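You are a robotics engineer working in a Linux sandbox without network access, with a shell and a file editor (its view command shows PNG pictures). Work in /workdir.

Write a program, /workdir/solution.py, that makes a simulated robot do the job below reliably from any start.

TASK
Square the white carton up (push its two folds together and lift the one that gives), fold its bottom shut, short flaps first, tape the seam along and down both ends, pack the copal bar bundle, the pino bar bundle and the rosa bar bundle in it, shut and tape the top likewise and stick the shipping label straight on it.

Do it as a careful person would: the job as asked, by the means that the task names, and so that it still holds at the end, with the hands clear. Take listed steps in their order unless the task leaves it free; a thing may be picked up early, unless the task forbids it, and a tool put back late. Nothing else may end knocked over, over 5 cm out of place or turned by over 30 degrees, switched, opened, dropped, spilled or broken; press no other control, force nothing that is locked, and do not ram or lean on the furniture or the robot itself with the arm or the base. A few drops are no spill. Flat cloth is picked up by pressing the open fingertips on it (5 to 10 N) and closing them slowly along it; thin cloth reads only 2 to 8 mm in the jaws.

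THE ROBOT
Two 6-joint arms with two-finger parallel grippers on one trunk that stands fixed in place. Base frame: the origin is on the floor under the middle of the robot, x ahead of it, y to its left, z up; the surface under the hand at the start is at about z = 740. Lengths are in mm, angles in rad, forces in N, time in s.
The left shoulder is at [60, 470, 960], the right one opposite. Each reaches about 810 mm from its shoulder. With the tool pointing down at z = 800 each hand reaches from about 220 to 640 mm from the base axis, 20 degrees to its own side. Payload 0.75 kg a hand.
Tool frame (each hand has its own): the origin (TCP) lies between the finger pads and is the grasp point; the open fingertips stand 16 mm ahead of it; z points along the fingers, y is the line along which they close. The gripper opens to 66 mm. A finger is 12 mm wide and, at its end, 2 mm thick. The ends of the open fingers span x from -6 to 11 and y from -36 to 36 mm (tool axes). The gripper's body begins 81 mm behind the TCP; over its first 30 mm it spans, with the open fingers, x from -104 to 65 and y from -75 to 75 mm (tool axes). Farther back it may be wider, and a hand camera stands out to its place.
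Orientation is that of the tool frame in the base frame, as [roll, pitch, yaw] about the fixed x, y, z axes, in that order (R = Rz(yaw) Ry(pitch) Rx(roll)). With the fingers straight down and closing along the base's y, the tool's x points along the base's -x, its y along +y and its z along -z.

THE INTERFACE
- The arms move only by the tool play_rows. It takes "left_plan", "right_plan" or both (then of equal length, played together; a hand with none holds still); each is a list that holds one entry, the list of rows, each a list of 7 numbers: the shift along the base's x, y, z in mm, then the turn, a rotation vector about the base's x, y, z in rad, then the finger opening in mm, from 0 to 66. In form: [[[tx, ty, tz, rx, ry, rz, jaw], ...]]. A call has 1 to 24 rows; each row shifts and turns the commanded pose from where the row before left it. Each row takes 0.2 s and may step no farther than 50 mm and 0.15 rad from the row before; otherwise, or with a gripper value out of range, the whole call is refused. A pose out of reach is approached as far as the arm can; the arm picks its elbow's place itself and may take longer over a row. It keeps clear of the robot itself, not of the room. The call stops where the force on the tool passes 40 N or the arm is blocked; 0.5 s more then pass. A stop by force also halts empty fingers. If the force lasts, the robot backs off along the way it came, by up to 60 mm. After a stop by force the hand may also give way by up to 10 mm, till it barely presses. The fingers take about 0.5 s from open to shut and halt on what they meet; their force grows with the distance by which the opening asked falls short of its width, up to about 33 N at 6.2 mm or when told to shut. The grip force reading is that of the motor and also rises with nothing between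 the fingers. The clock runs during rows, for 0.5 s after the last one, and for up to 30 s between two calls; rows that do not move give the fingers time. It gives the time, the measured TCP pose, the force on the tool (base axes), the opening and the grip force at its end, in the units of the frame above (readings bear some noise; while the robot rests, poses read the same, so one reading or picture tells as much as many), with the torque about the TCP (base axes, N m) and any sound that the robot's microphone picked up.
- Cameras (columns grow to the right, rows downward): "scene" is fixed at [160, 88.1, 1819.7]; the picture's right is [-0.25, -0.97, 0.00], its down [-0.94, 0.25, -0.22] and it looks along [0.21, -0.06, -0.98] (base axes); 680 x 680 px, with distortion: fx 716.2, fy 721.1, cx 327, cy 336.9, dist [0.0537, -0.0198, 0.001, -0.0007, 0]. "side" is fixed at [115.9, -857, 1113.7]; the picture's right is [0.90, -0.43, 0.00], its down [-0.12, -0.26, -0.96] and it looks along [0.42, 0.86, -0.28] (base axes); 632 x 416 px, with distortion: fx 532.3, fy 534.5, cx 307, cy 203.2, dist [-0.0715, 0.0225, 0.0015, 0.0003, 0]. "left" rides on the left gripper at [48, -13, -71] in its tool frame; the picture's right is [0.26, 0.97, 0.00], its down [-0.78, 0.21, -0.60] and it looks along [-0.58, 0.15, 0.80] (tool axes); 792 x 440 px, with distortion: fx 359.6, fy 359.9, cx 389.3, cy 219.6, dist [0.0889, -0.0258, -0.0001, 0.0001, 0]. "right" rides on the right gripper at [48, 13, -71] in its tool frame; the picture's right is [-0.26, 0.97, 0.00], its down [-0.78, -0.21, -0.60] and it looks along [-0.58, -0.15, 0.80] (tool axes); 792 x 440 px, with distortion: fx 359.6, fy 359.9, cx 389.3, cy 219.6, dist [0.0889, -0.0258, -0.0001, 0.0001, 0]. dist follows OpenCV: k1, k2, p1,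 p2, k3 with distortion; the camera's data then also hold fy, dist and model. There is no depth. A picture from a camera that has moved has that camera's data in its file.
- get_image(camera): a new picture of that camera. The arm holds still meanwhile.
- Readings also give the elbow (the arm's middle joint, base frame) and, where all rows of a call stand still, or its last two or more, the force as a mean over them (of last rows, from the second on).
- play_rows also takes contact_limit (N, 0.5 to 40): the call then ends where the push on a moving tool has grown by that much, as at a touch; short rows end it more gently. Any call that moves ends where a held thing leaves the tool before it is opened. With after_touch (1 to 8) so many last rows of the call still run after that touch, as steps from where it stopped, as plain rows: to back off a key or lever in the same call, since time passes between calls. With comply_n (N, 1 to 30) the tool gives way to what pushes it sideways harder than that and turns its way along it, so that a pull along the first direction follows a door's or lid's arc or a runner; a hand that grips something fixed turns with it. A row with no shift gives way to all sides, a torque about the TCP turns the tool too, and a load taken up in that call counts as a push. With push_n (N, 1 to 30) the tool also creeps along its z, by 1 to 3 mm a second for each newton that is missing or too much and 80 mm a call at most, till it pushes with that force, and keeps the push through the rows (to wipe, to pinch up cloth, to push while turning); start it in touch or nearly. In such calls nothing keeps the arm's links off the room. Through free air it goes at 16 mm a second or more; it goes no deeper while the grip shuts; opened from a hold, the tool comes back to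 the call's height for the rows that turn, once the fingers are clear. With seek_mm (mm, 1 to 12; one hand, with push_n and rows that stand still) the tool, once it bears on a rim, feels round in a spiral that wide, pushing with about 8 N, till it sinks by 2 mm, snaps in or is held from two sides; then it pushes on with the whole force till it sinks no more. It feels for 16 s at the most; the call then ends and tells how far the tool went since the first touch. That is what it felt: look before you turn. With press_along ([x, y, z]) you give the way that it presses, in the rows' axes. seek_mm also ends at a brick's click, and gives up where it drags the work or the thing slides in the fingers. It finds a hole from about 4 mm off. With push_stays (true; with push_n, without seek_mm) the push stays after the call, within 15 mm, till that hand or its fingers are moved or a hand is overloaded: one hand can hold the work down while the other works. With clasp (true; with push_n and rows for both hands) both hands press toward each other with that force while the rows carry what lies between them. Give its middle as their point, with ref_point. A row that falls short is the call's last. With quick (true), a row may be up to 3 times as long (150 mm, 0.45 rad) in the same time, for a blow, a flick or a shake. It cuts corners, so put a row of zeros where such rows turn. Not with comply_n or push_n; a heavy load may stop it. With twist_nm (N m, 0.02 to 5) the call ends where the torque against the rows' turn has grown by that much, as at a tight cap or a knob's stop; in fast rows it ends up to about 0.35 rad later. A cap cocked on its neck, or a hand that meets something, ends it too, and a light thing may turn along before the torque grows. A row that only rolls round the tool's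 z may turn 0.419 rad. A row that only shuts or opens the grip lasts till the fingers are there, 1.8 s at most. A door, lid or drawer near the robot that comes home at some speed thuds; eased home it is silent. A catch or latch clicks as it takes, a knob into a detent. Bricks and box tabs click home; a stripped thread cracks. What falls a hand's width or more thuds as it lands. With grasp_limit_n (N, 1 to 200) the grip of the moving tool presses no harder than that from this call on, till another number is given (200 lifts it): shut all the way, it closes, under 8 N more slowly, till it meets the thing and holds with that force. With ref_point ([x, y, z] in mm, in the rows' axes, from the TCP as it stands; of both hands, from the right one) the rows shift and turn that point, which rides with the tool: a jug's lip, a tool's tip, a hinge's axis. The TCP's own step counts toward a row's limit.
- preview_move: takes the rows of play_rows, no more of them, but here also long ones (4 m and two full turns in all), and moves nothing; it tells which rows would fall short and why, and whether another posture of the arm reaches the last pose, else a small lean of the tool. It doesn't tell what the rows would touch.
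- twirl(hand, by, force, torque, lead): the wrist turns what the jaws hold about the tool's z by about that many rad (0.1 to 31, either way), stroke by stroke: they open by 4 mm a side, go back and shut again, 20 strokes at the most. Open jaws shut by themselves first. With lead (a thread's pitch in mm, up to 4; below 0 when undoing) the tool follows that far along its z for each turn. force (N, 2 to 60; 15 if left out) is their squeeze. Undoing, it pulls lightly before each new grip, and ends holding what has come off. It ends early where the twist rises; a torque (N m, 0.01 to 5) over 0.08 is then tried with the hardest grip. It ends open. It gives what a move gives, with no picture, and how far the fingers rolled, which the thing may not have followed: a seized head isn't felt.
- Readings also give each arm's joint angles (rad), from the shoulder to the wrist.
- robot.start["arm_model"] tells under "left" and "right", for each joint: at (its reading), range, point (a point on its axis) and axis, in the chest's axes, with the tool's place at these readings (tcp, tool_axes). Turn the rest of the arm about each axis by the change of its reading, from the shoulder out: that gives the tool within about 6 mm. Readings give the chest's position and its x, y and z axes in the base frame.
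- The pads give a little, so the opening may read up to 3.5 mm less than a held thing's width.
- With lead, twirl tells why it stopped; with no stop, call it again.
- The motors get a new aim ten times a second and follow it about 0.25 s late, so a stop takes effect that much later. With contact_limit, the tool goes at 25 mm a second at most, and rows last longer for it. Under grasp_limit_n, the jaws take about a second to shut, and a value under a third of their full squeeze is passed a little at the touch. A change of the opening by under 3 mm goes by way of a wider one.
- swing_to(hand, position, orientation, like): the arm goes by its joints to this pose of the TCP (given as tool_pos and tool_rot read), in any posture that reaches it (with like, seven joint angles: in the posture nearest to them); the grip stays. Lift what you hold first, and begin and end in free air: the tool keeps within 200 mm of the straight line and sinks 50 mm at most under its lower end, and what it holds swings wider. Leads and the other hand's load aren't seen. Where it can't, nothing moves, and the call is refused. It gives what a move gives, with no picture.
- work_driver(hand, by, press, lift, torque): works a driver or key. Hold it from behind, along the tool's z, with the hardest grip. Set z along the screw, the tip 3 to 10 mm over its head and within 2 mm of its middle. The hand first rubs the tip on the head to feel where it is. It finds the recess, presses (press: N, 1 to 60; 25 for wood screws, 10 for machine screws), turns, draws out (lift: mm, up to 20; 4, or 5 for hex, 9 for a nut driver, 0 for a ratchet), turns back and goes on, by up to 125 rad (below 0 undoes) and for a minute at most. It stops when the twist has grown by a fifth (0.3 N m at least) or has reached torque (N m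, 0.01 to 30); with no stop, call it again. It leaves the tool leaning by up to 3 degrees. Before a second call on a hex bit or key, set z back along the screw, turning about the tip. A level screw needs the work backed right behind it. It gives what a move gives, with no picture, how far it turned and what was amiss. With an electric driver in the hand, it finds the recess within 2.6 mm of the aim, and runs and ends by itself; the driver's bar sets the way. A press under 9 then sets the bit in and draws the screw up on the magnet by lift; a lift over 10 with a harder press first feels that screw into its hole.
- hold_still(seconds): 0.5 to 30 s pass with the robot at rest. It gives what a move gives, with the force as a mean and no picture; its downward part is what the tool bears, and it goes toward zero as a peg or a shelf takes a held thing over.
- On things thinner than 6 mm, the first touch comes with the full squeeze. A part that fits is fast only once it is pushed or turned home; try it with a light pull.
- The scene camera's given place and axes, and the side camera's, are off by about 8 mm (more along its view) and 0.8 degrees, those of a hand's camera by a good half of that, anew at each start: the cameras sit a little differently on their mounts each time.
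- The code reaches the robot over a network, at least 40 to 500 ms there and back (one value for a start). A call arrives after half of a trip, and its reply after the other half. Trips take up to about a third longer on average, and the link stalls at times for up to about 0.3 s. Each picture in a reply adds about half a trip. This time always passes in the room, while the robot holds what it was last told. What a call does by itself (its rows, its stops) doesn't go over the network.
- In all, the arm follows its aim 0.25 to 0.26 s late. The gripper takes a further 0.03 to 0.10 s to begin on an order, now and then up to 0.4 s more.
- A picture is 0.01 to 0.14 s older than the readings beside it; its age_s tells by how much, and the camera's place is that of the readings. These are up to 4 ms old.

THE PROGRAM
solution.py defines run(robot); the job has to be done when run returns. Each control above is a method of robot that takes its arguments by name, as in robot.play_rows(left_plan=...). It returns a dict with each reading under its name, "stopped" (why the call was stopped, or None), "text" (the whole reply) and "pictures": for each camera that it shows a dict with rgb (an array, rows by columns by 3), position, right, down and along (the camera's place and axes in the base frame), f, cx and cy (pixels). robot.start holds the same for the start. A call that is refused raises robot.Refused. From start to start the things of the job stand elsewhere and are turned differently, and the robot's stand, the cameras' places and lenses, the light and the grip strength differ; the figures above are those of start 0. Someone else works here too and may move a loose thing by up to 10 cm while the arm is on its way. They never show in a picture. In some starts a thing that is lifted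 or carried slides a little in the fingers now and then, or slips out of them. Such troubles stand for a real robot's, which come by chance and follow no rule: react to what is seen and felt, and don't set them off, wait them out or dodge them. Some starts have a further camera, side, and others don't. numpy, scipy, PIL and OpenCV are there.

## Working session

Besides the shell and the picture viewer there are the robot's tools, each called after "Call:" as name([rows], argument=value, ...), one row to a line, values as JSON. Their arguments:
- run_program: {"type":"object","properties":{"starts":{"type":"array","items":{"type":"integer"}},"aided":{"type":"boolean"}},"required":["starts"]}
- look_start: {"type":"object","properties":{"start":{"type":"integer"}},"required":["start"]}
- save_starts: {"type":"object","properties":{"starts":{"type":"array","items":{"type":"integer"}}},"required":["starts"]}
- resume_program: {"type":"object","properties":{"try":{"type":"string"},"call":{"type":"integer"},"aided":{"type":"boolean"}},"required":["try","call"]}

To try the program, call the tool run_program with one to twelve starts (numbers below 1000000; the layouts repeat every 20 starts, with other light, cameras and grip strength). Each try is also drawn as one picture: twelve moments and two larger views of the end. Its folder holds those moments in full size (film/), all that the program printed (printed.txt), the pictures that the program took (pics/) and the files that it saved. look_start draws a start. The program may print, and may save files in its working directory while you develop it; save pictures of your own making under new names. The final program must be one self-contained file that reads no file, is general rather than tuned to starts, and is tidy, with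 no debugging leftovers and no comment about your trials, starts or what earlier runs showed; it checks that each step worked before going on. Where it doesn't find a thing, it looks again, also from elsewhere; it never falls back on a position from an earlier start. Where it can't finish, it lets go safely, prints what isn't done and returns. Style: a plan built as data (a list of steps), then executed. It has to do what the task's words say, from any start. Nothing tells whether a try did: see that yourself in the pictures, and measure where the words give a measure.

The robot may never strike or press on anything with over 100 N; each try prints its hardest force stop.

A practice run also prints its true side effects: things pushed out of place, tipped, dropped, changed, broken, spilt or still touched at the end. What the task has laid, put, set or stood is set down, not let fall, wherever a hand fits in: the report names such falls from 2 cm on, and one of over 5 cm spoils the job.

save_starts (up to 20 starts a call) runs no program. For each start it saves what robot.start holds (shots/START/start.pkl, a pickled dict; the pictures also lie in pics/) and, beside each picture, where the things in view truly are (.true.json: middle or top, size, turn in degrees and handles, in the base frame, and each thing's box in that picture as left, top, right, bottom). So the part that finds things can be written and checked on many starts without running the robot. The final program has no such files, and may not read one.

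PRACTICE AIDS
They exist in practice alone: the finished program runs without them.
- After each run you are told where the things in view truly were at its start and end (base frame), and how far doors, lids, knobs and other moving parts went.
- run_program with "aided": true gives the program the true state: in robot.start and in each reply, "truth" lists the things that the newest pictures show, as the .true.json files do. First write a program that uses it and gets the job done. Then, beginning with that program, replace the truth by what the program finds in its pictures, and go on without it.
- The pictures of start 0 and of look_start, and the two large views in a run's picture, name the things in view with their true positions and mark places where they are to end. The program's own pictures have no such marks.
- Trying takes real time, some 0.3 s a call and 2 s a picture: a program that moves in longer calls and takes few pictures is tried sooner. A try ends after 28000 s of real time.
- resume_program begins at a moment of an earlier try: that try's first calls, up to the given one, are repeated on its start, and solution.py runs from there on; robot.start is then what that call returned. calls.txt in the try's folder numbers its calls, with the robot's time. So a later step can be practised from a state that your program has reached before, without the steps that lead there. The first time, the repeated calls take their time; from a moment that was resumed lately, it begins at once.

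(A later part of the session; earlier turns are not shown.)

```bash
cd /workdir/dev; cat src/60_carton.py src/70_plan.py
```

```text
# ---------------------------------------------------------------- steps: handling the carton

@Motion("drag the flat carton", (25, 38, 47), (25, 10, 38), (0, 45, -45, 85, -85), (190, 130))
def dragging(rig, place, arms, left_tilt, right_tilt, across, along):
    def at(arm, carton, up=0, **way):
        foot, u, n = carton.axes
        spot = u * WIDTH / 2 if len(arms) == 1 else u * (-90 if arm is rig.left else along) + n * across
        tip = foot + spot + Z * (FLOOR + 1 + up)
        return Way(tip=tip, R=leaning(arm.toward(tip), left_tilt if arm is rig.left else right_tilt, -Z), **way)

    start, path = rig.carton, rig.carton.sliding(place)
    yield {arm: [at(arm, start, 90, jaw=0, hop=True)] for arm in arms}
    yield {arm: [at(arm, start, 8), at(arm, start, push=-10 * Z, rows=3),
                 *(at(arm, carton, push=-10 * Z, speed=60, leaves=carton) for carton in path), stay(),
                 at(arm, path[-1], 10, rows=2), at(arm, path[-1], 90)] for arm in arms}


@Motion("carry the carton by a flap", (0, 20, -20, 35, -35), (1, -1))
def carrying(rig, place, arm, tilt, sense):
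    start, (_, u, n) = rig.carton, rig.carton.axes
    outward, along, shift, lift = (-n, u, -60, 6) if arm is rig.left else (u, n, 0, 0)
    point, _ = start.on_flap(outward, np.clip(start.fold(outward), -12, 12), 46)
    grip, path = start.grip(point + along * shift, leaning(along, tilt, along * sense)), start.sliding(place)
    yield {arm: [start.gripped(grip, 70 * Z, jaw=44, hop=True)]}
    yield {arm: [start.gripped(grip, speed=80), stay(), stay(3, jaw=0)]}
    yield {arm: [*(carton.shifted(Z * lift).brought(grip, speed=100) for carton in (start, *path)),
                 path[-1].brought(grip, rows=2), stay(3, jaw=30), path[-1].gripped(grip, 50 * Z, speed=100)]}


@Motion("slide the carton", (33, 40), (43, 35, 25))
def clasping(rig, place, left_tilt, right_tilt):
    def route(arm, tilt, sense, edge, jaw):
        inward = u * arm.side
        R = leaning(inward, tilt, Z * sense)

        def at(carton, gap, force=0, up=0, **way):
            grip = start.grip(foot + Z * (start.rim - 60) - inward * (END + CARD / 2 + gap) - R[:, 0] * edge, R)
            return carton.gripped(grip, Z * up, jaw=jaw, push=carton.axes[1] * arm.side * force, **way)

        return [at(start, 35, up=85, hop=True), at(start, 10), at(start, 0, 10, speed=15), stay(),
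                *(at(carton, 0, 10, 3, speed=80, leaves=carton) for carton in path),
                at(path[-1], 12, speed=40), at(path[-1], 45, up=100)]

    start, (foot, u, _), path = rig.carton, rig.carton.axes, rig.carton.sliding(place)
    yield {rig.left: route(rig.left, left_tilt, -1, -6, 0), rig.right: route(rig.right, right_tilt, 1, 11, 50)}


# As the carton opens: the angle, the right hand's push along and down, the left hand's, and the speed.
OPENING = ((10, 24, -2, 24, 5, 25), (20, 14, -2, 14, 5, 40), (32, 10, -2, 10, 5, 40), (45, 9, 0, 9, 4, 50),
           (60, 8, 2, 8, 4, 50), (72, 7, 6, 6, 4, 50), (84, 5, 14, 2, 4, 50))
OVERFOLD = (98, 3, 14), (110, 1, 13), (122, 0, 12), (134, 0, 11)


@Motion("square the carton", (33, 40, 26), (25, 20, 30), (-15, 10))
def squaring(rig, left_tilt, right_tilt, across):
    carton, (left, right), (foot, u, n) = rig.carton, rig.arms, rig.carton.axes
    stop = foot + n * across - u * (LENGTH / 2 + 2)
    hinge = foot + n * across + u * (LENGTH / 2 + 2) + Z

    def fold(angle):
        return hinge + WIDTH * (u * cos(angle) + Z * sin(angle))

    def lifting(angle, along, down, speed=50):
        return Way(tip=fold(angle), push=-u * along - Z * down, speed=speed, leaves=changed(carton, opened=angle))

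    start, stages = fold(carton.opened), [stage for stage in OPENING if stage[0] > carton.opened] or OPENING[-1:]
    yield {left: [Way(tip=stop - 8 * u + 90 * Z, R=leaning(u, left_tilt, -n), jaw=0, hop=True)],
           right: [Way(tip=start + 8 * u + 90 * Z, R=leaning(-u, right_tilt, -n), jaw=0, hop=True)]}
    yield {left: [Way(tip=stop - 8 * u + 16 * Z), Way(by=-12 * Z, rows=3)],
           right: [Way(tip=start + 8 * u + 10.5 * Z), Way(by=-12 * Z)]}
    yield {left: [Way(tip=stop - 8 * u + 0.7 * Z), Way(tip=stop + 2 * u + 0.7 * Z, speed=15), stay(),
                  Way(tip=stop, push=u * stages[0][3] - 5 * Z, rows=5),
                  *(Way(push=u * along - Z * down) for *_, along, down, _ in stages)],
           right: [Way(tip=start + 8 * u, speed=15), Way(tip=start - 2 * u), stay(),
                   Way(tip=start, push=-u * stages[0][1]), *(lifting(*stage[:3], stage[5]) for stage in stages)]}
    yield {left: [Way(by=35 * Z - 12 * u), Way(by=130 * Z - 110 * u)]}
    yield {right: [*(lifting(*stage) for stage in OVERFOLD), stay(42),
                   lifting(120, 0, 8), lifting(105, 0, 5), lifting(97, 0, 0),
                   Way(by=8 * u + 25 * Z, speed=60, leaves=changed(carton, opened=88))]}


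def square_up(rig):
    """Push the folds together, lift the one that gives, and overfold so that the carton stays square."""
    if rig.carton.opened < 80:
        down, lift, *overfold = approach(rig, "carton", squaring)
        rig.go(down)
        if rig.carton.opened < 8:
            for arm, height in rig.feel_down().items():
                lift[arm] = [way if way.tip is None else changed(way, tip=way.tip + Z * height) for way in lift[arm]]
        rig.go(lift, *overfold)
        locate(rig, "carton")
    check(rig.carton.opened > 80, "the carton is not square")


@Motion("stand the carton up", (35, 28, 42), (0, -15, 15, -30, 30), (0, 25, -25), (0, -30, 30))
def upending(rig, place, slant, swivel, ahead, aside):
    start = changed(rig.carton, opened=max(rig.carton.opened, 80))
    grip = start.parts[5].p + (0, -9.5, -4), frame(vec(0, sin(slant), -cos(slant)), -Y)
    shift = place + (ahead, aside, swivel - 180) - start.place
    path = [start.rolled(*(start.p[:2] + t * shift[:2]), t * shift[2], -90 * t, 1 + 4 * t) for t in fractions(10)]
    before, after = (carton.R @ grip[1][:, 2] for carton in (start, path[-1]))
    yield {rig.right: [start.gripped(grip, 70 * Z - 75 * before, jaw=36, hop=True)]}
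    yield {rig.right: [start.gripped(grip, -75 * before), start.gripped(grip, speed=90), stay(), stay(3, jaw=0),
                       *(carton.brought(grip) for carton in path), path[-1].shifted(-5 * Z).brought(grip),
                       stay(3, jaw=30), path[-1].gripped(grip, 10 * Z - 60 * after), Way(by=50 * Z)]}


def stand_up(rig):
    """Take the squared carton by a short bottom flap and stand it on its top flaps."""
    if not rig.carton.stands:
        rig.park(rig.left)
        place = TAPING.best_place(rig.supposing(rig.carton.rolled(0, 0, 180, -90)))
        rig.go(*approach(rig, "carton", upending, place))
        locate(rig, "carton")
    check(rig.carton.stands and rig.carton.upper == BOTTOM, "the carton does not stand bottom up")


@Motion("turn the carton over", (0, -15, 15, -30), (26, 32), (-1, 1))
def turning(rig, swivel, slope, side):
    start, (left, right), (foot, u, n) = rig.carton, rig.arms, rig.carton.axes
    lid = foot + Z * (start.rim + 7)

    def grip(dip=0):
        return start.grip(foot + 86 * u + side * SIDE * n + 20 * Z, leaning(-u, 90 - slope + dip, -Z))

    path = {t: start.rolled(*start.p[:2], swivel * t, 180 * side * t, 2 + 4 * t) for t in fractions(20)}
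    end = path[1].shifted(-6 * Z)
    yield {left: [Way(tip=lid + 30 * Z, R=leaning(heading(-70), 35, -Z), jaw=0, hop=True)],
           right: [start.gripped(grip(), 50 * u + 80 * Z, jaw=26, hop=True), start.gripped(grip(), 50 * u + 40 * Z)]}
    yield {left: [Way(tip=lid + 2 * Z), Way(tip=lid - 2 * Z, push=-20 * Z, rows=3)],
           right: [start.gripped(grip(), 45 * u), stay(), start.gripped(grip(), 25 * u, speed=30),
                   start.gripped(grip(), push=-4 * u, speed=30), stay(), stay(3, jaw=0)]}
    yield {left: [Way(by=30 * Z), Way(by=80 * Z + 160 * Y)]}
    yield {right: [*(carton.brought(grip(75 * max(t - 0.8, 0))) for t, carton in path.items()), end.brought(grip(15))]}
    yield {right: [stay(3, jaw=16), Way(by=30 * Z + 8 * u, speed=80),
                   Way(by=70 * Z + 10 * u, R=end.gripped(grip(35)).R, speed=80)]}


def turn_over(rig):
    """Roll the carton over by a top flap; the left hand takes it over before the right lets go."""
    if rig.carton.upper == BOTTOM:
        *roll, let_go = approach(rig, "carton", turning)
        rig.go(*roll)
        take, carry = approach(rig, "carton", carrying, PACKING.best_place(rig), rig.left, free=[rig.left])
        rig.go(take, let_go, {rig.right: [Way(by=60 * Z - 50 * rig.right.toward(rig.right.tip))]}, carry)
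        locate(rig, "carton")
    check(rig.carton.stands and rig.carton.upper == TOP, "the carton does not stand top up")


# ---------------------------------------------------------------- where the carton is worked on

class Station:
    """A kind of work on the carton: about where the arms do it best, and the motions that it takes."""

    offsets = vec(mixes((0, 18, -18, 36, -36, 55), (0, -18, 18, -36, 36, -60, -90), (0, -6, 6, -12, 12)))

    def __init__(self, usual, motions):
        self.usual, self.motions = vec(usual), motions

    def margin(self, rig, place, enough):
        def rooms():
            yield there.carton.foot[0] - rig.bench_front - 40
            yield clearance(there.carton, rig.blocks("carton") + [STAND]) - 5
            for motion, *arguments in self.motions(there):
                yield motion.room(there, *arguments, enough=enough)

        there = rig.supposing(rig.carton.placed(*place))
        return least(rooms(), enough)

    def best_place(self, rig):
        return choose("work on the carton", functools.partial(self.margin, rig), self.usual + self.offsets)


SQUARING = Station((387, -100, -88), lambda rig: [(squaring,), (upending, TAPING.usual)])
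TAPING = Station((368, -135, -45), lambda rig: [(short_folding,), (long_folding,), (taping,)])
TURNING = Station((350, -110, -62), lambda rig: [(turning,)])
PACKING = Station((347, -100, -62), lambda rig: [(parting,), *((spreading, arm) for arm in rig.arms),
                                                 *((fetching, name, slot(rig, name))
                                                   for name in BUNDLES if name in rig.things)])
LABELLING = Station((368, -135, -55), lambda rig: [(labelling,)])


def bring(rig, station):
    """Move the carton, unless there is room for the work where it is."""
    for attempt in range(3):
        carton = rig.carton
        room = station.margin(rig, carton.place, -4)
        if room > (4, 1, -3)[attempt]:
            return
        place = station.best_place(rig)
        if room > -3 and station.margin(rig, place, -4) < room + 3:
            return
        check(attempt < 2, "the carton does not stay where it is put")
        if carton.opened < 12:
            arms = rig.arms if dragging.room(rig, place, rig.arms) > 0 else [rig.right]
            rig.go(*approach(rig, "carton", dragging, place, arms))
        elif not carton.stands:
            return
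        elif abs(carton.fold(carton.axes[1])) < 30:
            rig.go(*approach(rig, "carton", carrying, place, rig.right))
        else:
            rig.go(*clasping.plan(rig, place))
        locate(rig, "carton")


# ---------------------------------------------------------------- the plan

class Step:
    """What is to be done, how, and how many steps before it are to be done again if it fails."""

    def __init__(self, title, action, *arguments, back=0):
        self.title, self.action, self.arguments, self.back = title, action, arguments, back


def shutting(end):
    return [Step(f"place the carton to shut its {end}", bring, TAPING),
            Step(f"fold the short {end} flaps", fold_short_flaps, back=1),
            Step(f"fold the long {end} flaps", fold_long_flaps, back=2),
            Step(f"take the tape gun for the {end}", take_gun, back=1),
            Step(f"tape the {end}", tape_seam, back=4),
            Step(f"lay the tape gun back after the {end}", return_gun),
            Step(f"check the tape on the {end}", check_tape, back=6)]


PLAN = [Step("calibrate the arms and cameras", calibrate),
        Step("find the things", survey, back=1),
        *(Step(f"lay the {name} bundle aside", make_room, name) for name in BUNDLES[::-1]),
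        Step("place the flat carton", bring, SQUARING),
        Step("square the carton", square_up, back=1),
        Step("stand the carton bottom up", stand_up),
        *shutting("bottom"),
        Step("place the carton to turn it over", bring, TURNING),
        Step("turn the carton over", turn_over),
        Step("place the carton to pack it", bring, PACKING),
        Step("spread the long top flaps", spread_long_flaps, back=1),
        Step("pack the copal bundle", pack, "copal"),
        Step("pack the pino bundle", pack, "pino"),
        Step("part the packed bundles", part_bundles),
        Step("pack the rosa bundle", pack, "rosa"),
        *shutting("top"),
        Step("place the carton to label it", bring, LABELLING),
        Step("stick the label on", stick_label)]
TRIES = 3


def let_go(rig):
    """Lay down what the hands hold, and take them clear."""
    for arm in rig.arms:
        if arm.width < 10:
            arm.carried = 0.0, Z
        rig.go({arm: [Way(jaw=None if arm.carried[0] else min(arm.width + 10, 66), rows=3),
                      Way(*within_reach(arm, arm.goal[0] + 30 * Z - 30 * arm.goal[1][:, 2], arm.goal[1]), speed=60)]},
               grasp_limit_n=200)
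    return_gun(rig)
    rig.park(*rig.arms)


def attempt(rig, title, action, *arguments):
    try:
        action(rig, *arguments)
    except Trouble as trouble:
        print(f"Could not {title}: {trouble}.")
        return False
    return True


def recover(rig):
    any(attempt(rig, "take the hands clear", let_go) for _ in range(TRIES))
    if rig.bare is not None:
        attempt(rig, "find the carton again", locate, "carton")


def execute(rig, index=0):
    failures = collections.Counter()
    while index < len(PLAN):
        step = PLAN[index]
        if attempt(rig, step.title, step.action, *step.arguments):
            index += 1
            continue
        recover(rig)
        failures[step] += 1
        if failures[step] == TRIES:
            print("Not done: " + "; ".join(step.title for step in PLAN[index:]) + ".")
            return
        index -= step.back
    if attempt(rig, "take the hands clear", let_go):
        print("The carton is packed, taped and labelled.")


def run(robot):
    execute(Rig(robot))
```

```bash
cd /workdir/dev; cat src/30_rig.py src/65_flaps.py
```

```text
# ---------------------------------------------------------------- the robot

NO_PUSH = np.zeros(3)


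class Way:
    """A waypoint of one hand: the TCP at p, or the fingertips at tip, or a shift by.

    Turn and jaw stay as they are if left out; the push ends unless it is given again.
    The hand goes there in a straight line, or with hop by any route through free air.
    leaves is a thing that the hand acts on, as it is meant to be by then.
    """

    def __init__(self, p=None, R=None, jaw=None, tip=None, by=None, push=NO_PUSH,
                 rows=1, speed=150, hop=False, leaves=None):
        self.p, self.R, self.jaw, self.tip, self.by, self.push = p, R, jaw, tip, by, push
        self.rows, self.speed, self.hop, self.leaves = rows, speed, hop, leaves

    def after(self, p, R, jaw, push=NO_PUSH):
        R = R if self.R is None else self.R
        if self.p is not None:
            p = self.p
        if self.tip is not None:
            p = self.tip - TIP * R[:, 2]
        if self.by is not None:
            p = p + self.by
        return p, R, jaw if self.jaw is None else self.jaw, push if self.push is None else self.push


def stay(rows=1, jaw=None, leaves=None):
    return Way(jaw=jaw, push=None, rows=rows, speed=np.inf, leaves=leaves)


class Rig:
    """The robot, moved and read in true coordinates, and what it knows of the bench."""

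    def __init__(self, robot):
        self.robot = robot
        self.left, self.right = self.arms = Arm("left", 1), Arm("right", -1)
        self.fixed_cameras = [c for c in ("scene", "side") if c in robot.start["pictures"]]
        self.camera_errors, self.whites = {}, {}
        self.origin = np.zeros(3)   # where the origin of the robot's readings lies
        self.album = []             # the views taken for the calibration
        self.things = {}
        self.bare = None            # which cells of BENCH_GRID were bare bench at first
        self.take(robot.start)
        self.rest_here()

    @property
    def carton(self):
        return self.things["carton"]

    @property
    def bench_front(self):
        return BENCH_GRID[np.argmax(self.bare.sum(1) > 60), 0, 0]

    def is_bare(self, points):
        cells = np.rint((points - BENCH_GRID[0, 0]) / CELL).astype(int)[:, :2]
        return self.bare[tuple(np.clip(cells, 0, vec(self.bare.shape) - 1).astype(int).T)].mean() > 0.95

    def other(self, arm):
        return self.right if arm is self.left else self.left

    def note(self, thing):
        self.things[thing.name] = thing
        return thing

    def supposing(self, thing):
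        return changed(self, things={**self.things, thing.name: thing})

    def blocks(self, *but):
        """All that stands on the bench, but for the named things."""
        return [block for name, thing in self.things.items() if name not in but for block in thing.blocks()]

    def shift_origin(self, shift):
        self.origin = self.origin + shift
        for arm in self.arms:
            arm.shoulder = arm.shoulder + shift
            arm.aim, arm.goal = ((p + shift, R) for p, R in (arm.aim, arm.goal))

    def take(self, reply):
        for arm in self.arms:
            R = Rotation.from_euler("xyz", reply[arm.name + "_tool_rot"]).as_matrix()
            arm.read = arm.ik(self.origin + reply[arm.name + "_tool_pos"], R)
            arm.width = reply[arm.name + "_gripper_width"]
            arm.force = vec(reply[arm.name + "_wrist_force"])

    def rest_here(self):
        self.unsure = {arm.name for arm in self.arms}
        for arm in self.arms:
            arm.aim, arm.goal, arm.push = arm.fk(arm.read), arm.pose, NO_PUSH

    def call(self, control, **arguments):
        try:
            reply = getattr(self.robot, control)(**arguments)
        except self.robot.Refused as refusal:
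            self.rest_here()
            raise Trouble(f"a move was refused ({refusal})") from refusal
        self.take(reply)
        if reply.get("stopped") or any("out of reach" in key for key in reply):
            self.rest_here()
            raise Trouble(f"a move was cut short ({reply['stopped'] or 'out of reach'})")

    def look(self, camera):
        picture = self.robot.get_image(camera=camera)["pictures"][camera]
        view = View(camera, picture, self.arms, self.origin).correct(self.camera_errors.get(camera, np.zeros(6)))
        return view.develop(self.whites[camera]) if self.whites else view

    def glance(self, *arms):
        """New pictures from the fixed cameras and from these hands."""
        self.call("hold_still", seconds=0.5)
        return [self.look(camera) for camera in (*self.fixed_cameras, *(arm.name for arm in arms))]

    def swing(self, arm, p, R):
        """Go to a pose by an absolute command, which also makes the aim known."""
        arm.aim = arm.aim_for(p, R, NO_PUSH)
        self.call("swing_to", hand=arm.name, position=(arm.aim[0] - self.origin).tolist(),
                  orientation=Rotation.from_matrix(arm.aim[1]).as_euler("xyz").tolist(),
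                  like=np.insert(arm.ik(*arm.aim), 2, 0).tolist())
        self.unsure.discard(arm.name)

    def play(self, paths, **options):
        """Follow {arm: [(p, R, jaw, push), ...]}, one entry a row."""
        for arm, path in paths.items():
            if min(arm.slack(*station[:2]) for station in path) < min(-4, arm.slack(*arm.goal) - 1):
                raise Trouble(f"the {arm.name} hand cannot reach there")
        rows = []
        for stations in zip(*paths.values()):
            steps = []
            for arm, (p, R, jaw, push) in zip(paths, stations):
                old, arm.aim, arm.jaw = arm.aim, arm.aim_for(p, R, push), jaw
                steps.append(np.r_[arm.aim[0] - old[0], rotvec(arm.aim[1] @ old[1].T), jaw])
            steps = vec(steps)
            parts = int(max(norm(steps[:, :3]).max() / 49, norm(steps[:, 3:6]).max() / 0.148)) + 1
            steps[:, :6] /= parts
            rows += [steps] * parts
        for first in range(0, len(rows), 24):
            plans = {arm.name + "_plan": [vec(rows[first:first + 24])[:, k].tolist()]
                     for k, arm in enumerate(paths)}
            self.call("play_rows", **plans, **options)

    def follow(self, legs, **options):
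        """Move through [{arm: Way}, ...] in straight lines."""
        paths = {arm: [(*arm.goal, arm.jaw, arm.push)] for arm in legs[0]}
        for leg in legs:
            ends = [(paths[arm][-1], way.after(*paths[arm][-1])) for arm, way in leg.items()]
            count = max(max(way.rows, int(np.ceil(stride(a, b) / (0.2 * way.speed) - 1e-6)))
                        for way, (a, b) in zip(leg.values(), ends))
            for path, (a, b) in zip(paths.values(), ends):
                path += [(a[0] + t * (b[0] - a[0]), spin(t * rotvec(b[1] @ a[1].T)) @ a[1],
                          b[2], a[3] + t * (b[3] - a[3])) for t in fractions(count)]
        self.play({arm: path[1:] for arm, path in paths.items()}, **options)

    def travel(self, leg):
        """Move to {arm: Way} through free air, by the plainest route that keeps clear."""
        routes, cargo = {}, {}
        for arm, way in leg.items():
            p, R, jaw, _ = way.after(*arm.goal, arm.jaw)
            routes[arm] = detours(arm, p, R, jaw, 250 if way.leaves else 500)
            if way.leaves:
                cargo[arm] = (way.leaves.points(30) - p) @ R
        blocks = self.blocks(*(way.leaves.name for way in leg.values() if way.leaves))

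        def timed(waiting, *picks):
            moves = {arm: routes[arm][pick] for arm, pick in zip(routes, picks)}
            if waiting:
                moves[waiting] = [stay()] * len(moves[self.other(waiting)]) + moves[waiting]
            return moves

        def margin(option, _):
            moves = timed(*option)
            return passage({arm: [stay()] + moves.get(arm, []) for arm in self.arms}, blocks, cargo)

        orders = (None, *leg) if len(leg) > 1 else (None,)
        options = mixes(orders, *(range(len(route)) for route in routes.values()))
        self.go(timed(*choose("move the hands", margin, options)))
        for arm in leg:
            if arm.name in self.unsure or norm(arm.pose[0] - arm.goal[0]) > 9:
                self.swing(arm, *arm.goal)

    def go(self, *phases, **options):
        """Move through phases of the form {arm: [Way, ...]}, the hands in step."""
        for phase in phases:
            legs = [dict(zip(phase, ways)) for ways in itertools.zip_longest(*phase.values(), fillvalue=stay())]
            for hops, some in itertools.groupby(legs, lambda leg: any(way.hop for way in leg.values())):
                some = list(some)
                if hops:
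                    for leg in some:
                        self.travel({arm: way for arm, way in leg.items() if way.hop})
                else:
                    self.follow(some, **options)
                self.things.update({way.leaves.name: way.leaves for leg in some for way in leg.values() if way.leaves})

    def park(self, *arms):
        arms = [arm for arm in arms if norm(arm.goal[0] - parked(arm)[0]) > 20]
        self.go({arm: [Way(*parked(arm), hop=True)] for arm in arms})

    def feel_down(self):
        """Lower the hands bit by bit till they rest on the bench; give their tips' heights over it."""
        heights = {}
        for _ in range(7):
            self.go({arm: [Way(by=-1.5 * Z)] for arm in self.arms if arm not in heights})
            for arm in self.arms:
                lag = arm.pose[0][2] - arm.goal[0][2]
                if arm.force[2] + 2 * lag > 12 and arm.force[2] > 4:
                    heights.setdefault(arm, arm.tip[2] - TABLE)
        return heights


# ---------------------------------------------------------------- steps: the flaps

@Motion("spread a long flap", (30, 40, 48), (0, 25, -25, 50, 75), (0, 90, -90))
def spreading(rig, arm, tilt, swivel, roll):
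    carton = rig.carton
    outward = carton.axes[2] * arm.side
    R = leaning(level(swivel) @ -outward, tilt, -Z * arm.side) @ level(roll)

    def at(angle, force=0, gap=6, up=0, **way):
        point, normal = carton.on_flap(outward, -angle, 48)
        return Way(tip=point - gap * normal + Z * up, R=R, jaw=0, push=normal * force, speed=80, **way)

    yield {arm: [at(0, 0, 28, 70, hop=True), at(0, 0, 28), at(0, 0, 14), at(20, 4, 9),
                 *(at(angle, 7) for angle in (40, 55, 70, 85, 98)), stay(8, leaves=carton.folded(LONG, -85)),
                 at(80, 3), at(60, 0, 15), at(60, 0, 15, 90, leaves=carton.folded(LONG, -49))]}


def spread_long_flaps(rig):
    """Bend the long flaps outward, so that the hand fits between them."""
    if rig.carton.folds[LONG].max() > -35:
        rig.go({arm: spreading.plan(rig, arm)[0][arm] for arm in rig.arms})
        locate(rig, "carton")
    check(rig.carton.folds[LONG].max() < -35, "the long flaps do not stay apart")


@Motion("fold the short flaps", (25, 30), (5, 10, 0))
def short_folding(rig, left_tilt, right_tilt):
    def route(arm, R):
        outward = -u * arm.side

        def at(angle, radius, force=0, up=0, **way):
            point, normal = carton.on_flap(outward, angle, radius)
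            if arm is rig.left:
                point += outward * 0.4 * up - 2 * normal + R[:, 0] * 6 * np.clip((angle - 60) / 20, -1, 1)
            return Way(tip=point + 4 * normal + Z * up, R=R, jaw=0, push=-normal * force, **way)

        begin = min(carton.fold(outward), 0) - 18
        return [at(begin, 50, up=70, hop=True), at(begin, 50),
                *(at(angle, 48, min(4, angle / 10), speed=70) for angle in (0, 20, 40, 60, 75, 90)),
                *(at(angle, 42, 5, speed=70) for angle in (105, 120, 138)), at(155, 42, 5, speed=40), stay(52),
                at(115, 45, 2), at(90, 45), at(90, 45, up=110, leaves=carton.folded(SHORT, 88))]

    carton, (_, u, n) = rig.carton, rig.carton.axes
    yield {rig.left: route(rig.left, leaning(u, left_tilt, Z)),
           rig.right: route(rig.right, leaning(-u, right_tilt, -n))}


def fold_short_flaps(rig):
    """Fold both short flaps far into the carton, so that they spring back to level."""
    if rig.carton.folds[LONG].max() < 25:
        rig.go(*short_folding.plan(rig))
        locate(rig, "carton")
        check(rig.carton.folds[SHORT].min() > 76, "the short flaps do not stay down")


@Motion("fold the long flaps", (-35, -25, -45), (30, 45, 15), (35, 42))
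def long_folding(rig, left_swivel, right_swivel, tilt):
    carton, (_, u, n) = rig.carton, rig.carton.axes
    lean = level(left_swivel) @ u

    def at(arm, angle, force=0, up=0, out=0, roll=22, speed=60, **way):
        outward = n * arm.side
        point, normal = carton.on_flap(outward, angle, 44)
        tip = point - 20 * u + 6 * normal + Z * up + outward * out
        if arm is rig.left:   # one finger folds; in the end the other holds the near flap too
            R = turn(lean, -roll) @ leaning(lean, tilt, -Z)
            return Way(tip=tip - 28 * R[:, 1], R=R, jaw=54, push=-normal * force, speed=speed, **way)
        return Way(tip=tip, R=leaning(level(right_swivel) @ n, 35, Z), jaw=0, push=-normal * force, speed=speed, **way)

    def route(arm):
        begin = min(carton.fold(n * arm.side), 0) - 17
        out = 30 * (begin < -35)
        return [at(arm, begin, 0, 85, out, hop=True), at(arm, begin, 0, 0, out, speed=150),
                at(arm, begin, speed=150), at(arm, begin / 2, speed=150),
                *(at(arm, angle, min(7, angle / 6)) for angle in (0, 20, 40, 60, 75, 90, 90))]

    yield {arm: route(arm) for arm in rig.arms}
    yield {rig.left: [at(rig.left, 90, 7, roll=5, speed=80), at(rig.left, 90, 16, roll=0, speed=80),
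                      stay(leaves=carton.folded(slice(4), 90))]}
    yield {rig.right: [Way(by=20 * Z - 20 * n), Way(by=70 * Z - 70 * n)]}


def fold_long_flaps(rig):
    """Fold both long flaps shut; the left hand goes on holding them."""
    rig.go(*long_folding.plan(rig))
    check(rig.left.tip[2] < TABLE + rig.carton.rim + 16, "the long flaps do not shut")


# ---------------------------------------------------------------- steps: tape and label

SWIVELS = 0, -3, 3, -6, 6, -9, 9, -12, 12


def on_handle(gun, swivel):
    """Where the TCP and the tool are when they take the lying gun, and the direction to its head."""
    ahead = heading(gun.yaw + swivel)
    return gun.p + gun.R @ (40, 0, -4), frame(-Z, ahead), ahead


@Motion("take the tape gun", SWIVELS, (0.7, 0.4), touches=("gun",))
def gun_taking(rig, swivel, reach):
    p, R, ahead = on_handle(rig.things["gun"], swivel)
    yield {rig.right: [Way(p + 110 * Z, R, 50, hop=True)]}
    yield {rig.right: [Way(p + 15 * Z), Way(p, rows=3), stay()]}
    yield {rig.right: [stay(6, jaw=0)]}
    yield {rig.right: [*(Way(p + 200 * (Z * sin(a) + ahead * reach * (1 - cos(a))), speed=100)
                         for a in (15, 30, 45, 60)), Way(by=30 * Z, speed=100), stay(2)]}
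    yield {rig.right: [stay(3), Way(p + 270 * Z)]}


def take_gun(rig):
    """Lift the gun in a light grip, so that it swings head down till its handle meets the hand."""
    arm, gun = rig.right, rig.things["gun"]
    down, shut, lift, tighten = approach(rig, "gun", gun_taking, free=[arm])
    rig.go(down)
    rig.go(shut, grasp_limit_n=13)
    check(17 < arm.width < 26, "the gun is not in the hand")
    arm.carried = 3.5, (vec(105, 15, 0) - gun.hold[0]) @ gun.hold[1] + TIP * Z
    rig.go(lift)
    rig.go(tighten, grasp_limit_n=200)
    check(17 < arm.width < 26, "the gun is not in the hand")


@Motion("lay the tape gun back", SWIVELS, (1, 0.6))
def gun_laying(rig, swivel, reach):
    gun = rig.things["gun"]
    p, R, ahead = on_handle(gun, swivel)
    p = p - 8 * ahead
    yield {rig.right: [gun.held(p + 244 * Z + 80 * reach * ahead, R, gun.hold).brought(gun.hold, hop=True),
                       *(Way(p + 205 * (Z * sin(a) + ahead * reach * (1 - cos(a))) + Z * a / 2, speed=80)
                         for a in (55, 45, 35, 25, 15, 7, 0)), stay()]}
    yield {rig.right: [stay(4, jaw=50, leaves=gun), Way(by=120 * Z)]}


def return_gun(rig):
    arm, gun = rig.right, rig.things["gun"]
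    if arm.carried[0]:
        lower, leave = gun_laying.plan(rig.supposing(gun.placed(*gun.home)))
        rig.go(lower)
        arm.carried = 0.0, Z
        rig.go(leave)
        locate(rig, "gun", rig.glance(arm), [arm])


# The roller's place along the seam and over the lid, the gun's lean, its push along and up, and the speed.
STROKE_START = -150, 30, 5, 0, 0, 100
STROKE = (((-134, -42, -25, 0, 0, 100), (-108, -42, -25, 7, 0, 30), (-108, -10, -25, 7, 3, 30),
           (-106, 8, -25, 6, 3, 30), (-103, 16, -24, 4, 2, 30), (-96, 16, -22, 3, 0, 30),
           (-92, 11, -20, 2, -6, 30), (-50, 11, -12, 3, -6, 40)),
          ((20, 11, -12, 2, -6, 50), (90, 11, 30, 2, -6, 50), (112, 10, 45, 2, -4, 25), (122, 6, 50, 1, -4, 25),
           (125, 0, 52, 0, -2, 25), (113, -2, 54, -7, 0, 25), (113, -34, 54, -7, -2, 25)),
          ((114, -40, 35, -4, 0, 40), (116, -40, 22, -4, 0, 40)),
          ((160, -30, 10, 0, 0, 80), (180, 55, 5, 0, 0, 100)))


@Motion("tape the seam", (0, 4, -4, 8, -8), (-60, -45), (48, 40))
def taping(rig, cant, swivel, tilt):
    carton, gun, (foot, u, n) = rig.carton, rig.things["gun"], rig.carton.axes
    lid = foot + Z * (carton.rim + 2)

    def at(along, up, lean, push, lift, _):
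        R = turn(u, cant) @ frame(-n, u * sin(lean) - Z * cos(lean))
        there = changed(gun, p=lid - u * along + Z * up - R @ gun.roller, R=R)
        return there.brought(gun.hold, push=Z * lift - u * push, speed=240)

    def stretch(*stages):
        route = []
        for a, b in zip(stages, stages[1:]):
            d = vec(b) - a
            count = int(max(norm(d[:2]) / (0.2 * b[5]), abs(d[2]) / 5, norm(d[3:5]) / 2)) + 1
            route += [at(*(a + t * d)) for t in fractions(count)]
        return {rig.right: route + [stay()]}

    beside = lid + 54 * n - 20 * u + 5 * Z
    yield {rig.right: [changed(at(*STROKE_START), hop=True)]}
    yield stretch(STROKE_START, STROKE_START, *STROKE[0])
    yield {rig.left: [Way(tip=beside + 25 * Z, R=leaning(level(swivel) @ u, tilt, -Z), jaw=0, speed=90),
                      Way(tip=beside + 2 * Z, speed=90), Way(tip=beside, push=-20 * Z, rows=2, leaves=carton)]}
    for before, stages in zip(STROKE, STROKE[1:]):
        yield stretch(before[-1], *stages)


def tape_seam(rig):
    """Roll the tape up the right end, along the seam and down the left end, and cut it there."""
    left, right = rig.arms
    rig.go(taping.plan(rig)[0], {left: [Way(push=-22 * Z)]})
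    gun = rig.things["gun"]
    hold = grip_on(rig, right, "gun", gun.hold, (8, 0, 8, 0, 5), rig.arms)
    check(hold, "the gun does not hang as it should")
    rig.note(changed(gun, hold=hold))
    _, begin, *rest = taping.plan(rig)
    rig.go(begin, {left: [Way(by=25 * Z, speed=90)]}, *rest, {left: [Way(by=30 * Z), Way(by=60 * Z + 100 * Y)]})


def check_tape(rig):
    views = locate(rig, "carton")
    carton, (foot, u, n) = rig.carton, rig.carton.axes
    top = foot + Z * (carton.rim + 4) + np.outer(np.arange(-90, 91, 20), u)
    ends = foot + Z * (carton.rim - 20) + np.outer((1, -1), u) * (END + 5)
    seen = evidence(views, np.r_[top, ends], "tape", carton.blocks())
    check(seen.min() >= 0, "the tape has gaps")


def label_laying(rig, grip):
    """Phases that lay the label on the front top flap, far edge first, and press it on."""
    carton, (left, right), (foot, u, n) = rig.carton, rig.arms, rig.carton.axes
    middle = foot - carton.R[:, 2] * 30 + Z * (carton.rim + 2)
    flat = Label("label", middle, frame(Z, u)).gripped(grip)
    span = 45 - grip[0][0]

    def arc(angle, up=0, **way):
        return Way(tip=flat.tip + span * (u * (1 - cos(angle)) + Z * sin(angle)) + Z * up, R=flat.R, **way)

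    def over(along, up, force=0, **way):
        return Way(tip=middle + u * along + Z * up, R=leaning(-u, 12, -Z), jaw=30, push=-Z * force, speed=80, **way)

    yield {left: [arc(36, 55, hop=True), arc(36, 8), stay(2), *(arc(angle, speed=30) for angle in (34, 25, 15, 5))],
           right: [over(110, 70, hop=True)]}
    yield {right: [over(25, 25), over(25, 2), over(25, -1, 10), stay(2, leaves=carton)]}
    yield {left: [Way(by=4 * Z, jaw=8), stay(2), Way(by=4 * Z - 30 * u, speed=30), Way(by=30 * Z - 30 * u, speed=60),
                  Way(by=80 * Z + 100 * Y)]}
    yield {right: [way for along in (0, -20, -38, 38) for way in
                   (Way(by=12 * Z, speed=80), over(along, 10), over(along, -1, 10), stay(2))] + [Way(by=100 * Z)]}


@Motion("stick the label on", (0, -15, 15, -30, -45), (65, 58), (1, -1), touches=("feeder", "carton"))
def labelling(rig, swivel, tilt, sense):
    label = rig.things["feeder"].label
    toward = heading(swivel)
    grip, back = (vec(-31, 0, 0), leaning(toward, tilt, np.cross(Z, toward) * sense)), -label.R @ toward
    yield {rig.left: [label.gripped(grip, 35 * back + 80 * Z, jaw=26, hop=True)]}
    yield {rig.left: [label.gripped(grip, 32 * back), label.gripped(grip, rows=4), stay(), stay(4, jaw=0),
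                      Way(by=15 * Z + 5 * back, speed=30), Way(by=40 * Z + 30 * back, speed=40), Way(by=70 * Z)]}
    yield from label_laying(rig, grip)


def stick_label(rig):
    rig.park(rig.right)
    rig.go(*approach(rig, "feeder", labelling))
    locate(rig, "carton")
```

```bash
cd /workdir/dev; cat src/40_things.py src/45_sight.py
```

```text
# ---------------------------------------------------------------- the things

PALE = "card wrap pino rosa"


@functools.lru_cache(64)
def grid_of(parts, step):
    return np.concatenate([part.points(step) for part in parts])


class Thing:
    """Something made of parts. Marks are level patches of colour by which it is first spotted."""

    parts = marks = ()
    yaws = range(-180, 180, 5)
    spread = 10, 10, 1.5, 0, 0, 4   # how far it may be shifted and turned from where it is expected
    height = 0                      # of its origin, as it lies on the bench at first

    def __init__(self, name, p=None, R=np.eye(3)):
        self.name, self.p, self.R = name, Z * (TABLE + self.height) if p is None else p, R

    def blocks(self):
        return [part.moved(self.p, self.R) for part in self.parts]

    def firm_blocks(self):
        return self.blocks()

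    def points(self, step=20):
        return self.p + grid_of(self.parts, step) @ self.R.T

    @property
    def yaw(self):
        return yaw_of(self.R[:, 0])

    @property
    def foot(self):
        return vec(*self.p[:2], TABLE)

    @property
    def place(self):
        return vec(*self.foot[:2], self.yaw)

    def placed(self, x, y, yaw):
        return changed(self, p=vec(x, y, TABLE + self.height), R=level(yaw))

    def shifted(self, shift):
        return changed(self, p=self.p + shift)

    def sliding(self, place):
        """Its states on a straight way to a place."""
        return [self.placed(*step) for step in np.linspace(self.place, place, 6)[1:]]

    def nudged(self, x, axes):
        return changed(self, p=self.p + axes @ x[:3], R=spin(axes @ np.radians(x[3:6])) @ self.R)

    def grip(self, tip, R):
        """A place of the fingertips and a turn of the tool, in the thing's own axes."""
        return (tip - self.p) @ self.R, self.R.T @ R

    def gripped(self, grip, off=NO_PUSH, **way):
        """The way at which a hand has that grip on it, or is off it by a shift."""
        return Way(tip=self.p + self.R @ grip[0] + off, R=self.R @ grip[1], **way)

    def brought(self, grip, **way):
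        """The way at which a hand with that grip has brought it here."""
        return self.gripped(grip, leaves=self, **way)

    def held(self, tip, tool, grip):
        """The thing, where it is in that grip with the fingertips there and the tool turned so."""
        R = tool @ grip[1].T
        return changed(self, p=tip - R @ grip[0], R=R)


class Bundle(Thing):
    yaws = range(-90, 90, 4)
    parts = Block((0, 0, 12.5), (86.5, 17, 12), PALE + " copal"),

    @property
    def marks(self):
        return Block((0, 0, 20), (83, 13, 0), PALE + " copal"), Block((0, 0, 20), (20, 13, 0), self.name)


class Label(Thing):
    """Its x points from the edge that overhangs the feeder to the far edge."""

    parts = Block((0, 0, 0), (45, 30, 0.1), "card"),


class Feeder(Thing):
    outlet = vec(-38, 0, 75)
    parts = Block((4.5, 0, 37), (54, 59, 37), "slate black"), Label.parts[0].moved(outlet, np.eye(3))
    marks = (Block((30, 0, 75), (24, 55, 0), "slate"), Block((-20, 46, 75), (25, 10, 0), "slate"),
             Block((-20, -46, 75), (25, 10, 0), "slate"), Block(outlet, (41, 26, 0), "card"))

    @property
    def label(self):
        return Label("label", self.p + self.R @ self.outlet, self.R)


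class Leaflet(Thing):
    yaws = range(-40, 41, 3)
    parts = Block((-21, 0, 132.5), (1, 210, 151), "card", turn(Y, 30)),
    marks = (Block((-80, 0, 0), (15, 205, 0), PALE),
             Block((-80, 228, 0), (16, 12, 0), "bench"), Block((-80, -228, 0), (16, 12, 0), "bench"))


class Gun(Thing):
    """The tape gun. Its x runs along the handle to the head, its z along the roll's axle."""

    height = 27
    home = None                                  # its place at first
    hold = vec(40, 0, -24), leaning(X, 51, Z)    # the grip in which it hangs
    roller = vec(235, -34, 0)
    parts = (Block((5, 0, 0), (63, 10.5, 16), "red"), Drum((130, 26.5, 0), (53, 53, 26), "tape"),
             Drum((130, 26.5, 26), (37, 37, 1), "red"), Drum(roller, (12, 12, 27), "black slate tape"))
    marks = (Block((5, 0, 40), (58, 9, 0), "red"), Drum((130, 26.5, 53), (33, 33, 0), "red"),
             Drum((130, 26.5, 53), (50, 50, 0), "red tape"))


CARD = 3.6
LENGTH, WIDTH, FLAP = 210.0, 130.0, 65.0                  # inner sizes
END, SIDE = LENGTH / 2 + CARD / 2, WIDTH / 2 + CARD / 2   # from the middle to the middle of a wall
LONG_CREASE, SHORT_CREASE = 48.0, 44.0                    # from the middle to the flaps' creases
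BOTTOM, TOP = 0, 1
LONG, SHORT = slice(0, 4, 2), slice(1, 4, 2)


@functools.lru_cache(64)
def carton_parts(opened, folds):
    """The four walls, the four bottom flaps and the four top flaps."""
    reach = WIDTH * vec(cos(opened), 0, sin(opened))
    left, right = vec(-LENGTH, 0, -WIDTH) / 2, vec(LENGTH, 0, -WIDTH) / 2
    corners = left, right, right + reach, left + reach, left
    walls, flaps = [], ([], [])
    for i, (a, b) in enumerate(zip(corners, corners[1:])):
        half, along = norm(b - a) / 2, unit(b - a)
        inward, crease = vec(-along[2], 0, along[0]), (LONG_CREASE, SHORT_CREASE)[i % 2]
        middle = (a + b - inward * CARD) / 2
        walls.append(Block(middle, (half, crease, CARD / 2), PALE, vec(along, Y, inward).T))
        for end, out in enumerate((-Y, Y)):
            c, s = cos(folds[4 * end + i]), sin(folds[4 * end + i])
            axes = vec(along, out * c + inward * s, inward * c - out * s)
            flaps[end].append(Block(middle + out * crease + axes[1] * FLAP / 2,
                                    (half - 3, FLAP / 2, CARD / 2), PALE, axes.T))
    return *walls, *flaps[BOTTOM], *flaps[TOP]


class Carton(Thing):
    """Its x runs along it, y from bottom to top, z from the front wall to the back wall."""

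    yaws = range(-150, -9, 3)
    height = WIDTH / 2 + CARD   # its origin is the middle that it has when square
    opened = 2.0                # angle between the front wall and the end walls
    flaps = np.zeros((2, 4))    # folded inward, by end and wall

    @property
    def parts(self):
        return carton_parts(self.opened, tuple(self.flaps.flat))

    def firm_blocks(self):
        return self.folded(LONG, -150).blocks()

    @property
    def marks(self):
        if self.opened < 45:
            return Block((WIDTH / 2, 0, 10), (165, 108, 0), "card"),
        return Block((0, 0, 45), (END, SIDE if self.stands else 110, 0), PALE + " tape"),

    @property
    def spread(self):
        if self.stands:
            return 10, 10, 1.5, 1, 1, 4, 2, *[1.5 if self.folds.min() > 80 else 8] * 4
        return 10, 10, 1, 0, 0, 4, 1 + self.opened / 20

    @property
    def stands(self):
        return abs(self.R[2, 1]) > 0.7

    @property
    def upper(self):
        return TOP if self.R[2, 1] > 0 else BOTTOM

    @property
    def folds(self):
        return self.flaps[self.upper]

    @property
    def rim(self):
        """Height of the upper long creases over the bench."""
        return 2 * LONG_CREASE + (CARD / 2 if self.upper == TOP else FLAP)

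    @property
    def yaw(self):
        """Heading of the long axis, toward the robot's right."""
        return wrap(super().yaw + 70, 180) - 70

    @property
    def foot(self):
        middle = self.p + self.stands * self.R[:, 0] * WIDTH / 2 * cos(self.opened)
        return vec(*middle[:2], TABLE)

    @property
    def axes(self):
        """The foot, the long axis and the level axis across it, which points away from the robot."""
        return self.foot, heading(self.yaw), heading(self.yaw + 90)

    def wall(self, outward):
        """The number of the wall that faces that way."""
        return int(np.argmax(vec(-Z, X, Z, -X) @ (outward @ self.R)))

    def fold(self, outward):
        """How far the upper flap of that wall is folded in."""
        return self.folds[self.wall(outward)]

    def on_flap(self, outward, angle, radius):
        """A point on the upper flap of that wall, were it folded so far, and the normal of its outer face."""
        out, crease = ((SIDE, LONG_CREASE), (END, SHORT_CREASE))[self.wall(outward) % 2]
        hinge = self.foot + outward * out + Z * (self.rim - LONG_CREASE + crease)
        return hinge + radius * (Z * cos(angle) - outward * sin(angle)), outward * cos(angle) + Z * sin(angle)

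    def placed(self, x, y, yaw):
        R = level(yaw - self.yaw)
        return changed(self, p=vec(x, y, TABLE) + R @ (self.p - self.foot), R=R @ self.R)

    def rolled(self, x, y, swivel, roll, lift=0):
        """Rolled about its long axis and turned about the upright, with its lowest edge lift over the bench."""
        carton = changed(self, p=vec(x, y, 0), R=level(swivel) @ turn(self.axes[1], roll) @ self.R)
        return carton.shifted(Z * (TABLE + lift - carton.points(1000)[:, 2].min()))

    def folded(self, which, angle):
        flaps = self.flaps.copy()
        flaps[self.upper, which] = angle
        return changed(self, flaps=flaps)

    def nudged(self, x, axes):
        carton = self.folded(slice(4), self.folds + x[7:11])
        return changed(Thing.nudged(carton, x, axes), opened=self.opened + x[6])


# ---------------------------------------------------------------- seeing

CELL = 4.0
BENCH_GRID = np.stack(np.meshgrid(np.arange(100, 900, CELL), np.arange(-820, 560, CELL), TABLE,
                                  indexing="ij"), -1)[:, :, 0]


def white_of(views):
    """The colour in which a camera shows white card; if that is overexposed, the bench tells it."""
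    points = BENCH_GRID[50:160:2, 90:280:2]
    pixels = 1.0 + np.concatenate([v.rgb[tuple(v.pixels(points[v.shows(points)]).astype(int))] for v in views])
    brownest = np.argsort(pixels[:, 0] / pixels[:, 2])[int(0.65 * len(pixels)):int(0.9 * len(pixels))]
    white = np.median(pixels[brownest], 0) / (0.57, 0.46, 0.363)
    card = pixels[norm(pixels / white - 1) < 0.2]
    return np.median(card, 0) if len(card) > 200 and white.max() < 245 else white


def evidence(views, points, paints, screens=()):
    """From 1 where all the views show the points in those colours to -1 where they show others."""
    votes, weights = 0, 0.02
    for view in views:
        weight = view.shows(points, screens) * unit(view.p - points)[..., 2] ** 2
        votes = votes + weight * (2 * view.painted(points, paints) - 1)
        weights = weights + weight
    return votes / weights


def sightings(thing, views, others, within=2000):
    """Yield the thing, placed where its marks and a rim of bare bench fit the views best, then next best."""
    marks = thing.marks
    cells = int(max(norm(mark.p[:2]) + norm(mark.half) for mark in marks) / CELL) + 6
    near = np.abs(BENCH_GRID - thing.foot) < within + cells * CELL
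    grid = BENCH_GRID[near[:, 0, 0]][:, near[0, :, 1]]
    taken = np.any([block.distance(grid) < 12 for block in others], 0)
    maps = [np.where(taken, -float(paints != "bench"), evidence(views, grid + Z * height, paints, others))
            for height, paints in [(mark.p[2], mark.paints) for mark in marks] + [(0, "bench")]]
    patch = np.stack(np.mgrid[-cells:cells + 1, -cells:cells + 1, :1], -1)[:, :, 0] * CELL
    scores = []
    for yaw in thing.yaws:
        gaps = [mark.distance(patch @ level(yaw) + Z * mark.p[2]) for mark in marks]
        shapes = [gap < 1 for gap in gaps] + [np.abs(np.min(gaps, 0) - 14) < 6]
        *inside, rim = (cv2.filter2D(m, -1, shape / shape.sum(), borderType=cv2.BORDER_CONSTANT)
                        for m, shape in zip(maps, shapes))
        scores.append(np.mean(inside, 0) + np.min(inside, 0) + rim)
    scores = vec(scores)
    for _ in range(4):
        k, i, j = np.unravel_index(scores.argmax(), scores.shape)
        yield thing.placed(*grid[i, j, :2], thing.yaws[k])
        scores[:, norm(grid - grid[i, j]) < 60] = -np.inf


def outline_profiles(parts, view, others, reach):
    """Look across the parts' outline, wherever the view shows it, for edges within reach.

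    Gives for each point its part, its place in that part, the direction across the outline,
    the offsets that were looked at, how much like an edge each is, and the size of a pixel.
    """
    rows = vec([[i, *row] for i, part in enumerate(parts) for row in part.outline((view.p - part.p) @ part.R)])
    index, local = rows[:, 0].astype(int), rows[:, 1:4]
    points = on_parts(parts, index, local)
    out = unit(np.cross(on_parts(parts, index, local + rows[:, 4:]) - points, points - view.p))
    out *= np.sign(((points - on_parts(parts, index, 0 * local)) * out).sum(1))[:, None]
    depth, rays = norm(points - view.p), unit(points + 2.5 * out - view.p)
    seen = view.shows(points, others)
    for i, part in enumerate(parts):
        alike = vec([15 if other.paints == part.paints else -8 for other in parts])
        seen &= (index == i) | (part.depth(view.p, rays) > depth + alike[index])
    index, local, points, out, pixel = (a[seen] for a in (index, local, points, out, depth / view.K[0, 0]))
    step = np.maximum(0.8 * pixel, reach / 22)
    offsets = np.outer(step, np.arange(-24, 25))
    line = points[:, None] + offsets[..., None] * out[:, None]
    colour, own = view.colours(line), view.painted(line, "")
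    for paints in {part.paints for part in parts}:
        some = np.isin(index, [i for i, part in enumerate(parts) if part.paints == paints])
        own[some] = view.painted(line[some], paints)
    change = norm(colour[:, 4:-2] - colour[:, 2:-4]) + 1e-6
    peak = (change / ndimage.maximum_filter1d(change, 7, axis=1)) ** 6
    edge = peak * change**2 / (change**2 + 0.08**2) * own[:, :-6] * np.where(own[:, 6:], 0.4, 1)
    return index, local, out, offsets[:, 3:-3], edge, pixel


def on_parts(parts, index, local):
    p, R = vec([part.p for part in parts]), vec([part.R for part in parts])
    return p[index] + np.einsum("nij,nj->ni", R[index], local)


def outline_edges(thing, views, others, reach):
    parts = thing.blocks()
    return [np.concatenate(column) for column in zip(*(outline_profiles(parts, v, others, reach) for v in views))]


def support(thing, views, others):
    """The share of the thing's outline along which the views show an edge."""
    *_, offsets, edge, pixel = outline_edges(thing, views, others, 0)
    return ((edge * (np.abs(offsets) < 1.5 + pixel[:, None])).max(1) > 0.2).sum() / (len(edge) + 8)


def fit(thing, views, others, spread, axes=np.eye(3), reaches=(24, 12, 6, 4)):
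    """The thing, nudged till its outline lies on the edges in the views.

    spread tells how far its shift (3), turn (3) and shape (5) may be off.
    """
    spread = np.pad(vec(spread), (0, 11 - len(spread)))
    freedoms = np.diag(spread)[spread > 0]
    x = np.zeros(len(freedoms))
    for reach in reaches:
        index, local, out, offsets, edge, pixel = outline_edges(thing.nudged(x @ freedoms, axes), views, others, reach)
        here, *moved = (on_parts(thing.nudged(y @ freedoms, axes).blocks(), index, local)
                        for y in (x, *(x + 0.01 * np.eye(len(x)))))
        J = np.stack([((points - here) * out).sum(1) / 0.01 for points in moved], 1)
        dx = 0 * x
        for blur in reach * np.geomspace(0.6, 0.25, 8):
            variance = blur**2 + 0.5 * pixel**2
            odds = edge * np.exp(-(offsets - (J @ dx)[:, None]) ** 2 / (2 * variance[:, None])) + 1e-9
            weight = 0.3 * odds.sum(1) / (odds.sum(1) + 0.6) / variance
            found = (odds * offsets).sum(1) / odds.sum(1)
            dx = np.linalg.solve(J.T @ (J * weight[:, None]) + np.eye(len(x)), J.T @ (weight * found) - x)
        x += dx
    return thing.nudged(x @ freedoms, axes)


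def recognise(guesses, views, others, doubted=0):
    """The first guess that fits the views, fitted; the first few are doubted, unless they fit very well."""
    found, most = None, 0.52
    for count, guess in enumerate(guesses):
        thing = fit(guess, views, others, guess.spread)
        share = support(thing, views, others)
        if share > most:
            found, most = thing, share + 0.03
        if found and (share > 0.8 or count >= doubted):
            break
    return found


@Motion("look at the bench", (210, 270, 150, 340, 430, 550), (1070, 1020), (0, -40, 40, -90))
def viewing(rig, arm, target, swivel, distance, height, roll):
    p = vec(*(target - level(swivel * arm.side) @ arm.toward(target) * distance)[:2], height)
    yield {arm: [Way(p, gaze(arm, p, target, roll), 66, hop=True)]}


def gaze(arm, p, target, roll):
    """The tool rotation at p that shows the target in the hand's camera, beside the fingers."""
    R = frame(target - p, -Z) @ turn(Z, roll * arm.side)
    return R @ frame(vec(-0.35, 0.09 * arm.side, 0.93), X).T


def overview(rig, target, swivel=0, free=None):
    """Pictures of a place from the fixed cameras and from the free hands, which go to see it."""
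    arms = free or rig.arms
    rig.go({arm: viewing.plan(rig, arm, target, swivel)[0][arm] for arm in arms})
    return rig.glance(*arms)


def locate(rig, name, views=None, free=None):
    """Find the named thing in these views, or else in new ones from here and there; give the views."""
    def looks():
        if views:
            yield views, 120
        gathered = []
        for swivel, within in (0, 160), (-30, 2000), (25, 2000):
            gathered += overview(rig, thing.p, swivel, free)
            yield gathered, within

    thing, others = rig.things[name], rig.blocks(name)
    for some, within in looks():
        found = recognise(itertools.chain([thing], sightings(thing, some, others, within)), some, others, 1)
        if found:
            rig.note(found)
            return some
    raise Trouble(f"the {name} is not to be seen")


def grip_on(rig, arm, name, grip, spread, watching):
    """How the hand truly holds the named thing, which it should have in that grip; None if that is not seen."""
    views, others = rig.glance(*watching), rig.blocks(name)
    thing = rig.things[name].held(arm.tip, arm.pose[1], grip)
    thing = fit(thing, views, others, spread, thing.R)
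    return thing.grip(arm.tip, arm.pose[1]) if support(thing, views, others) > 0.4 else None
```

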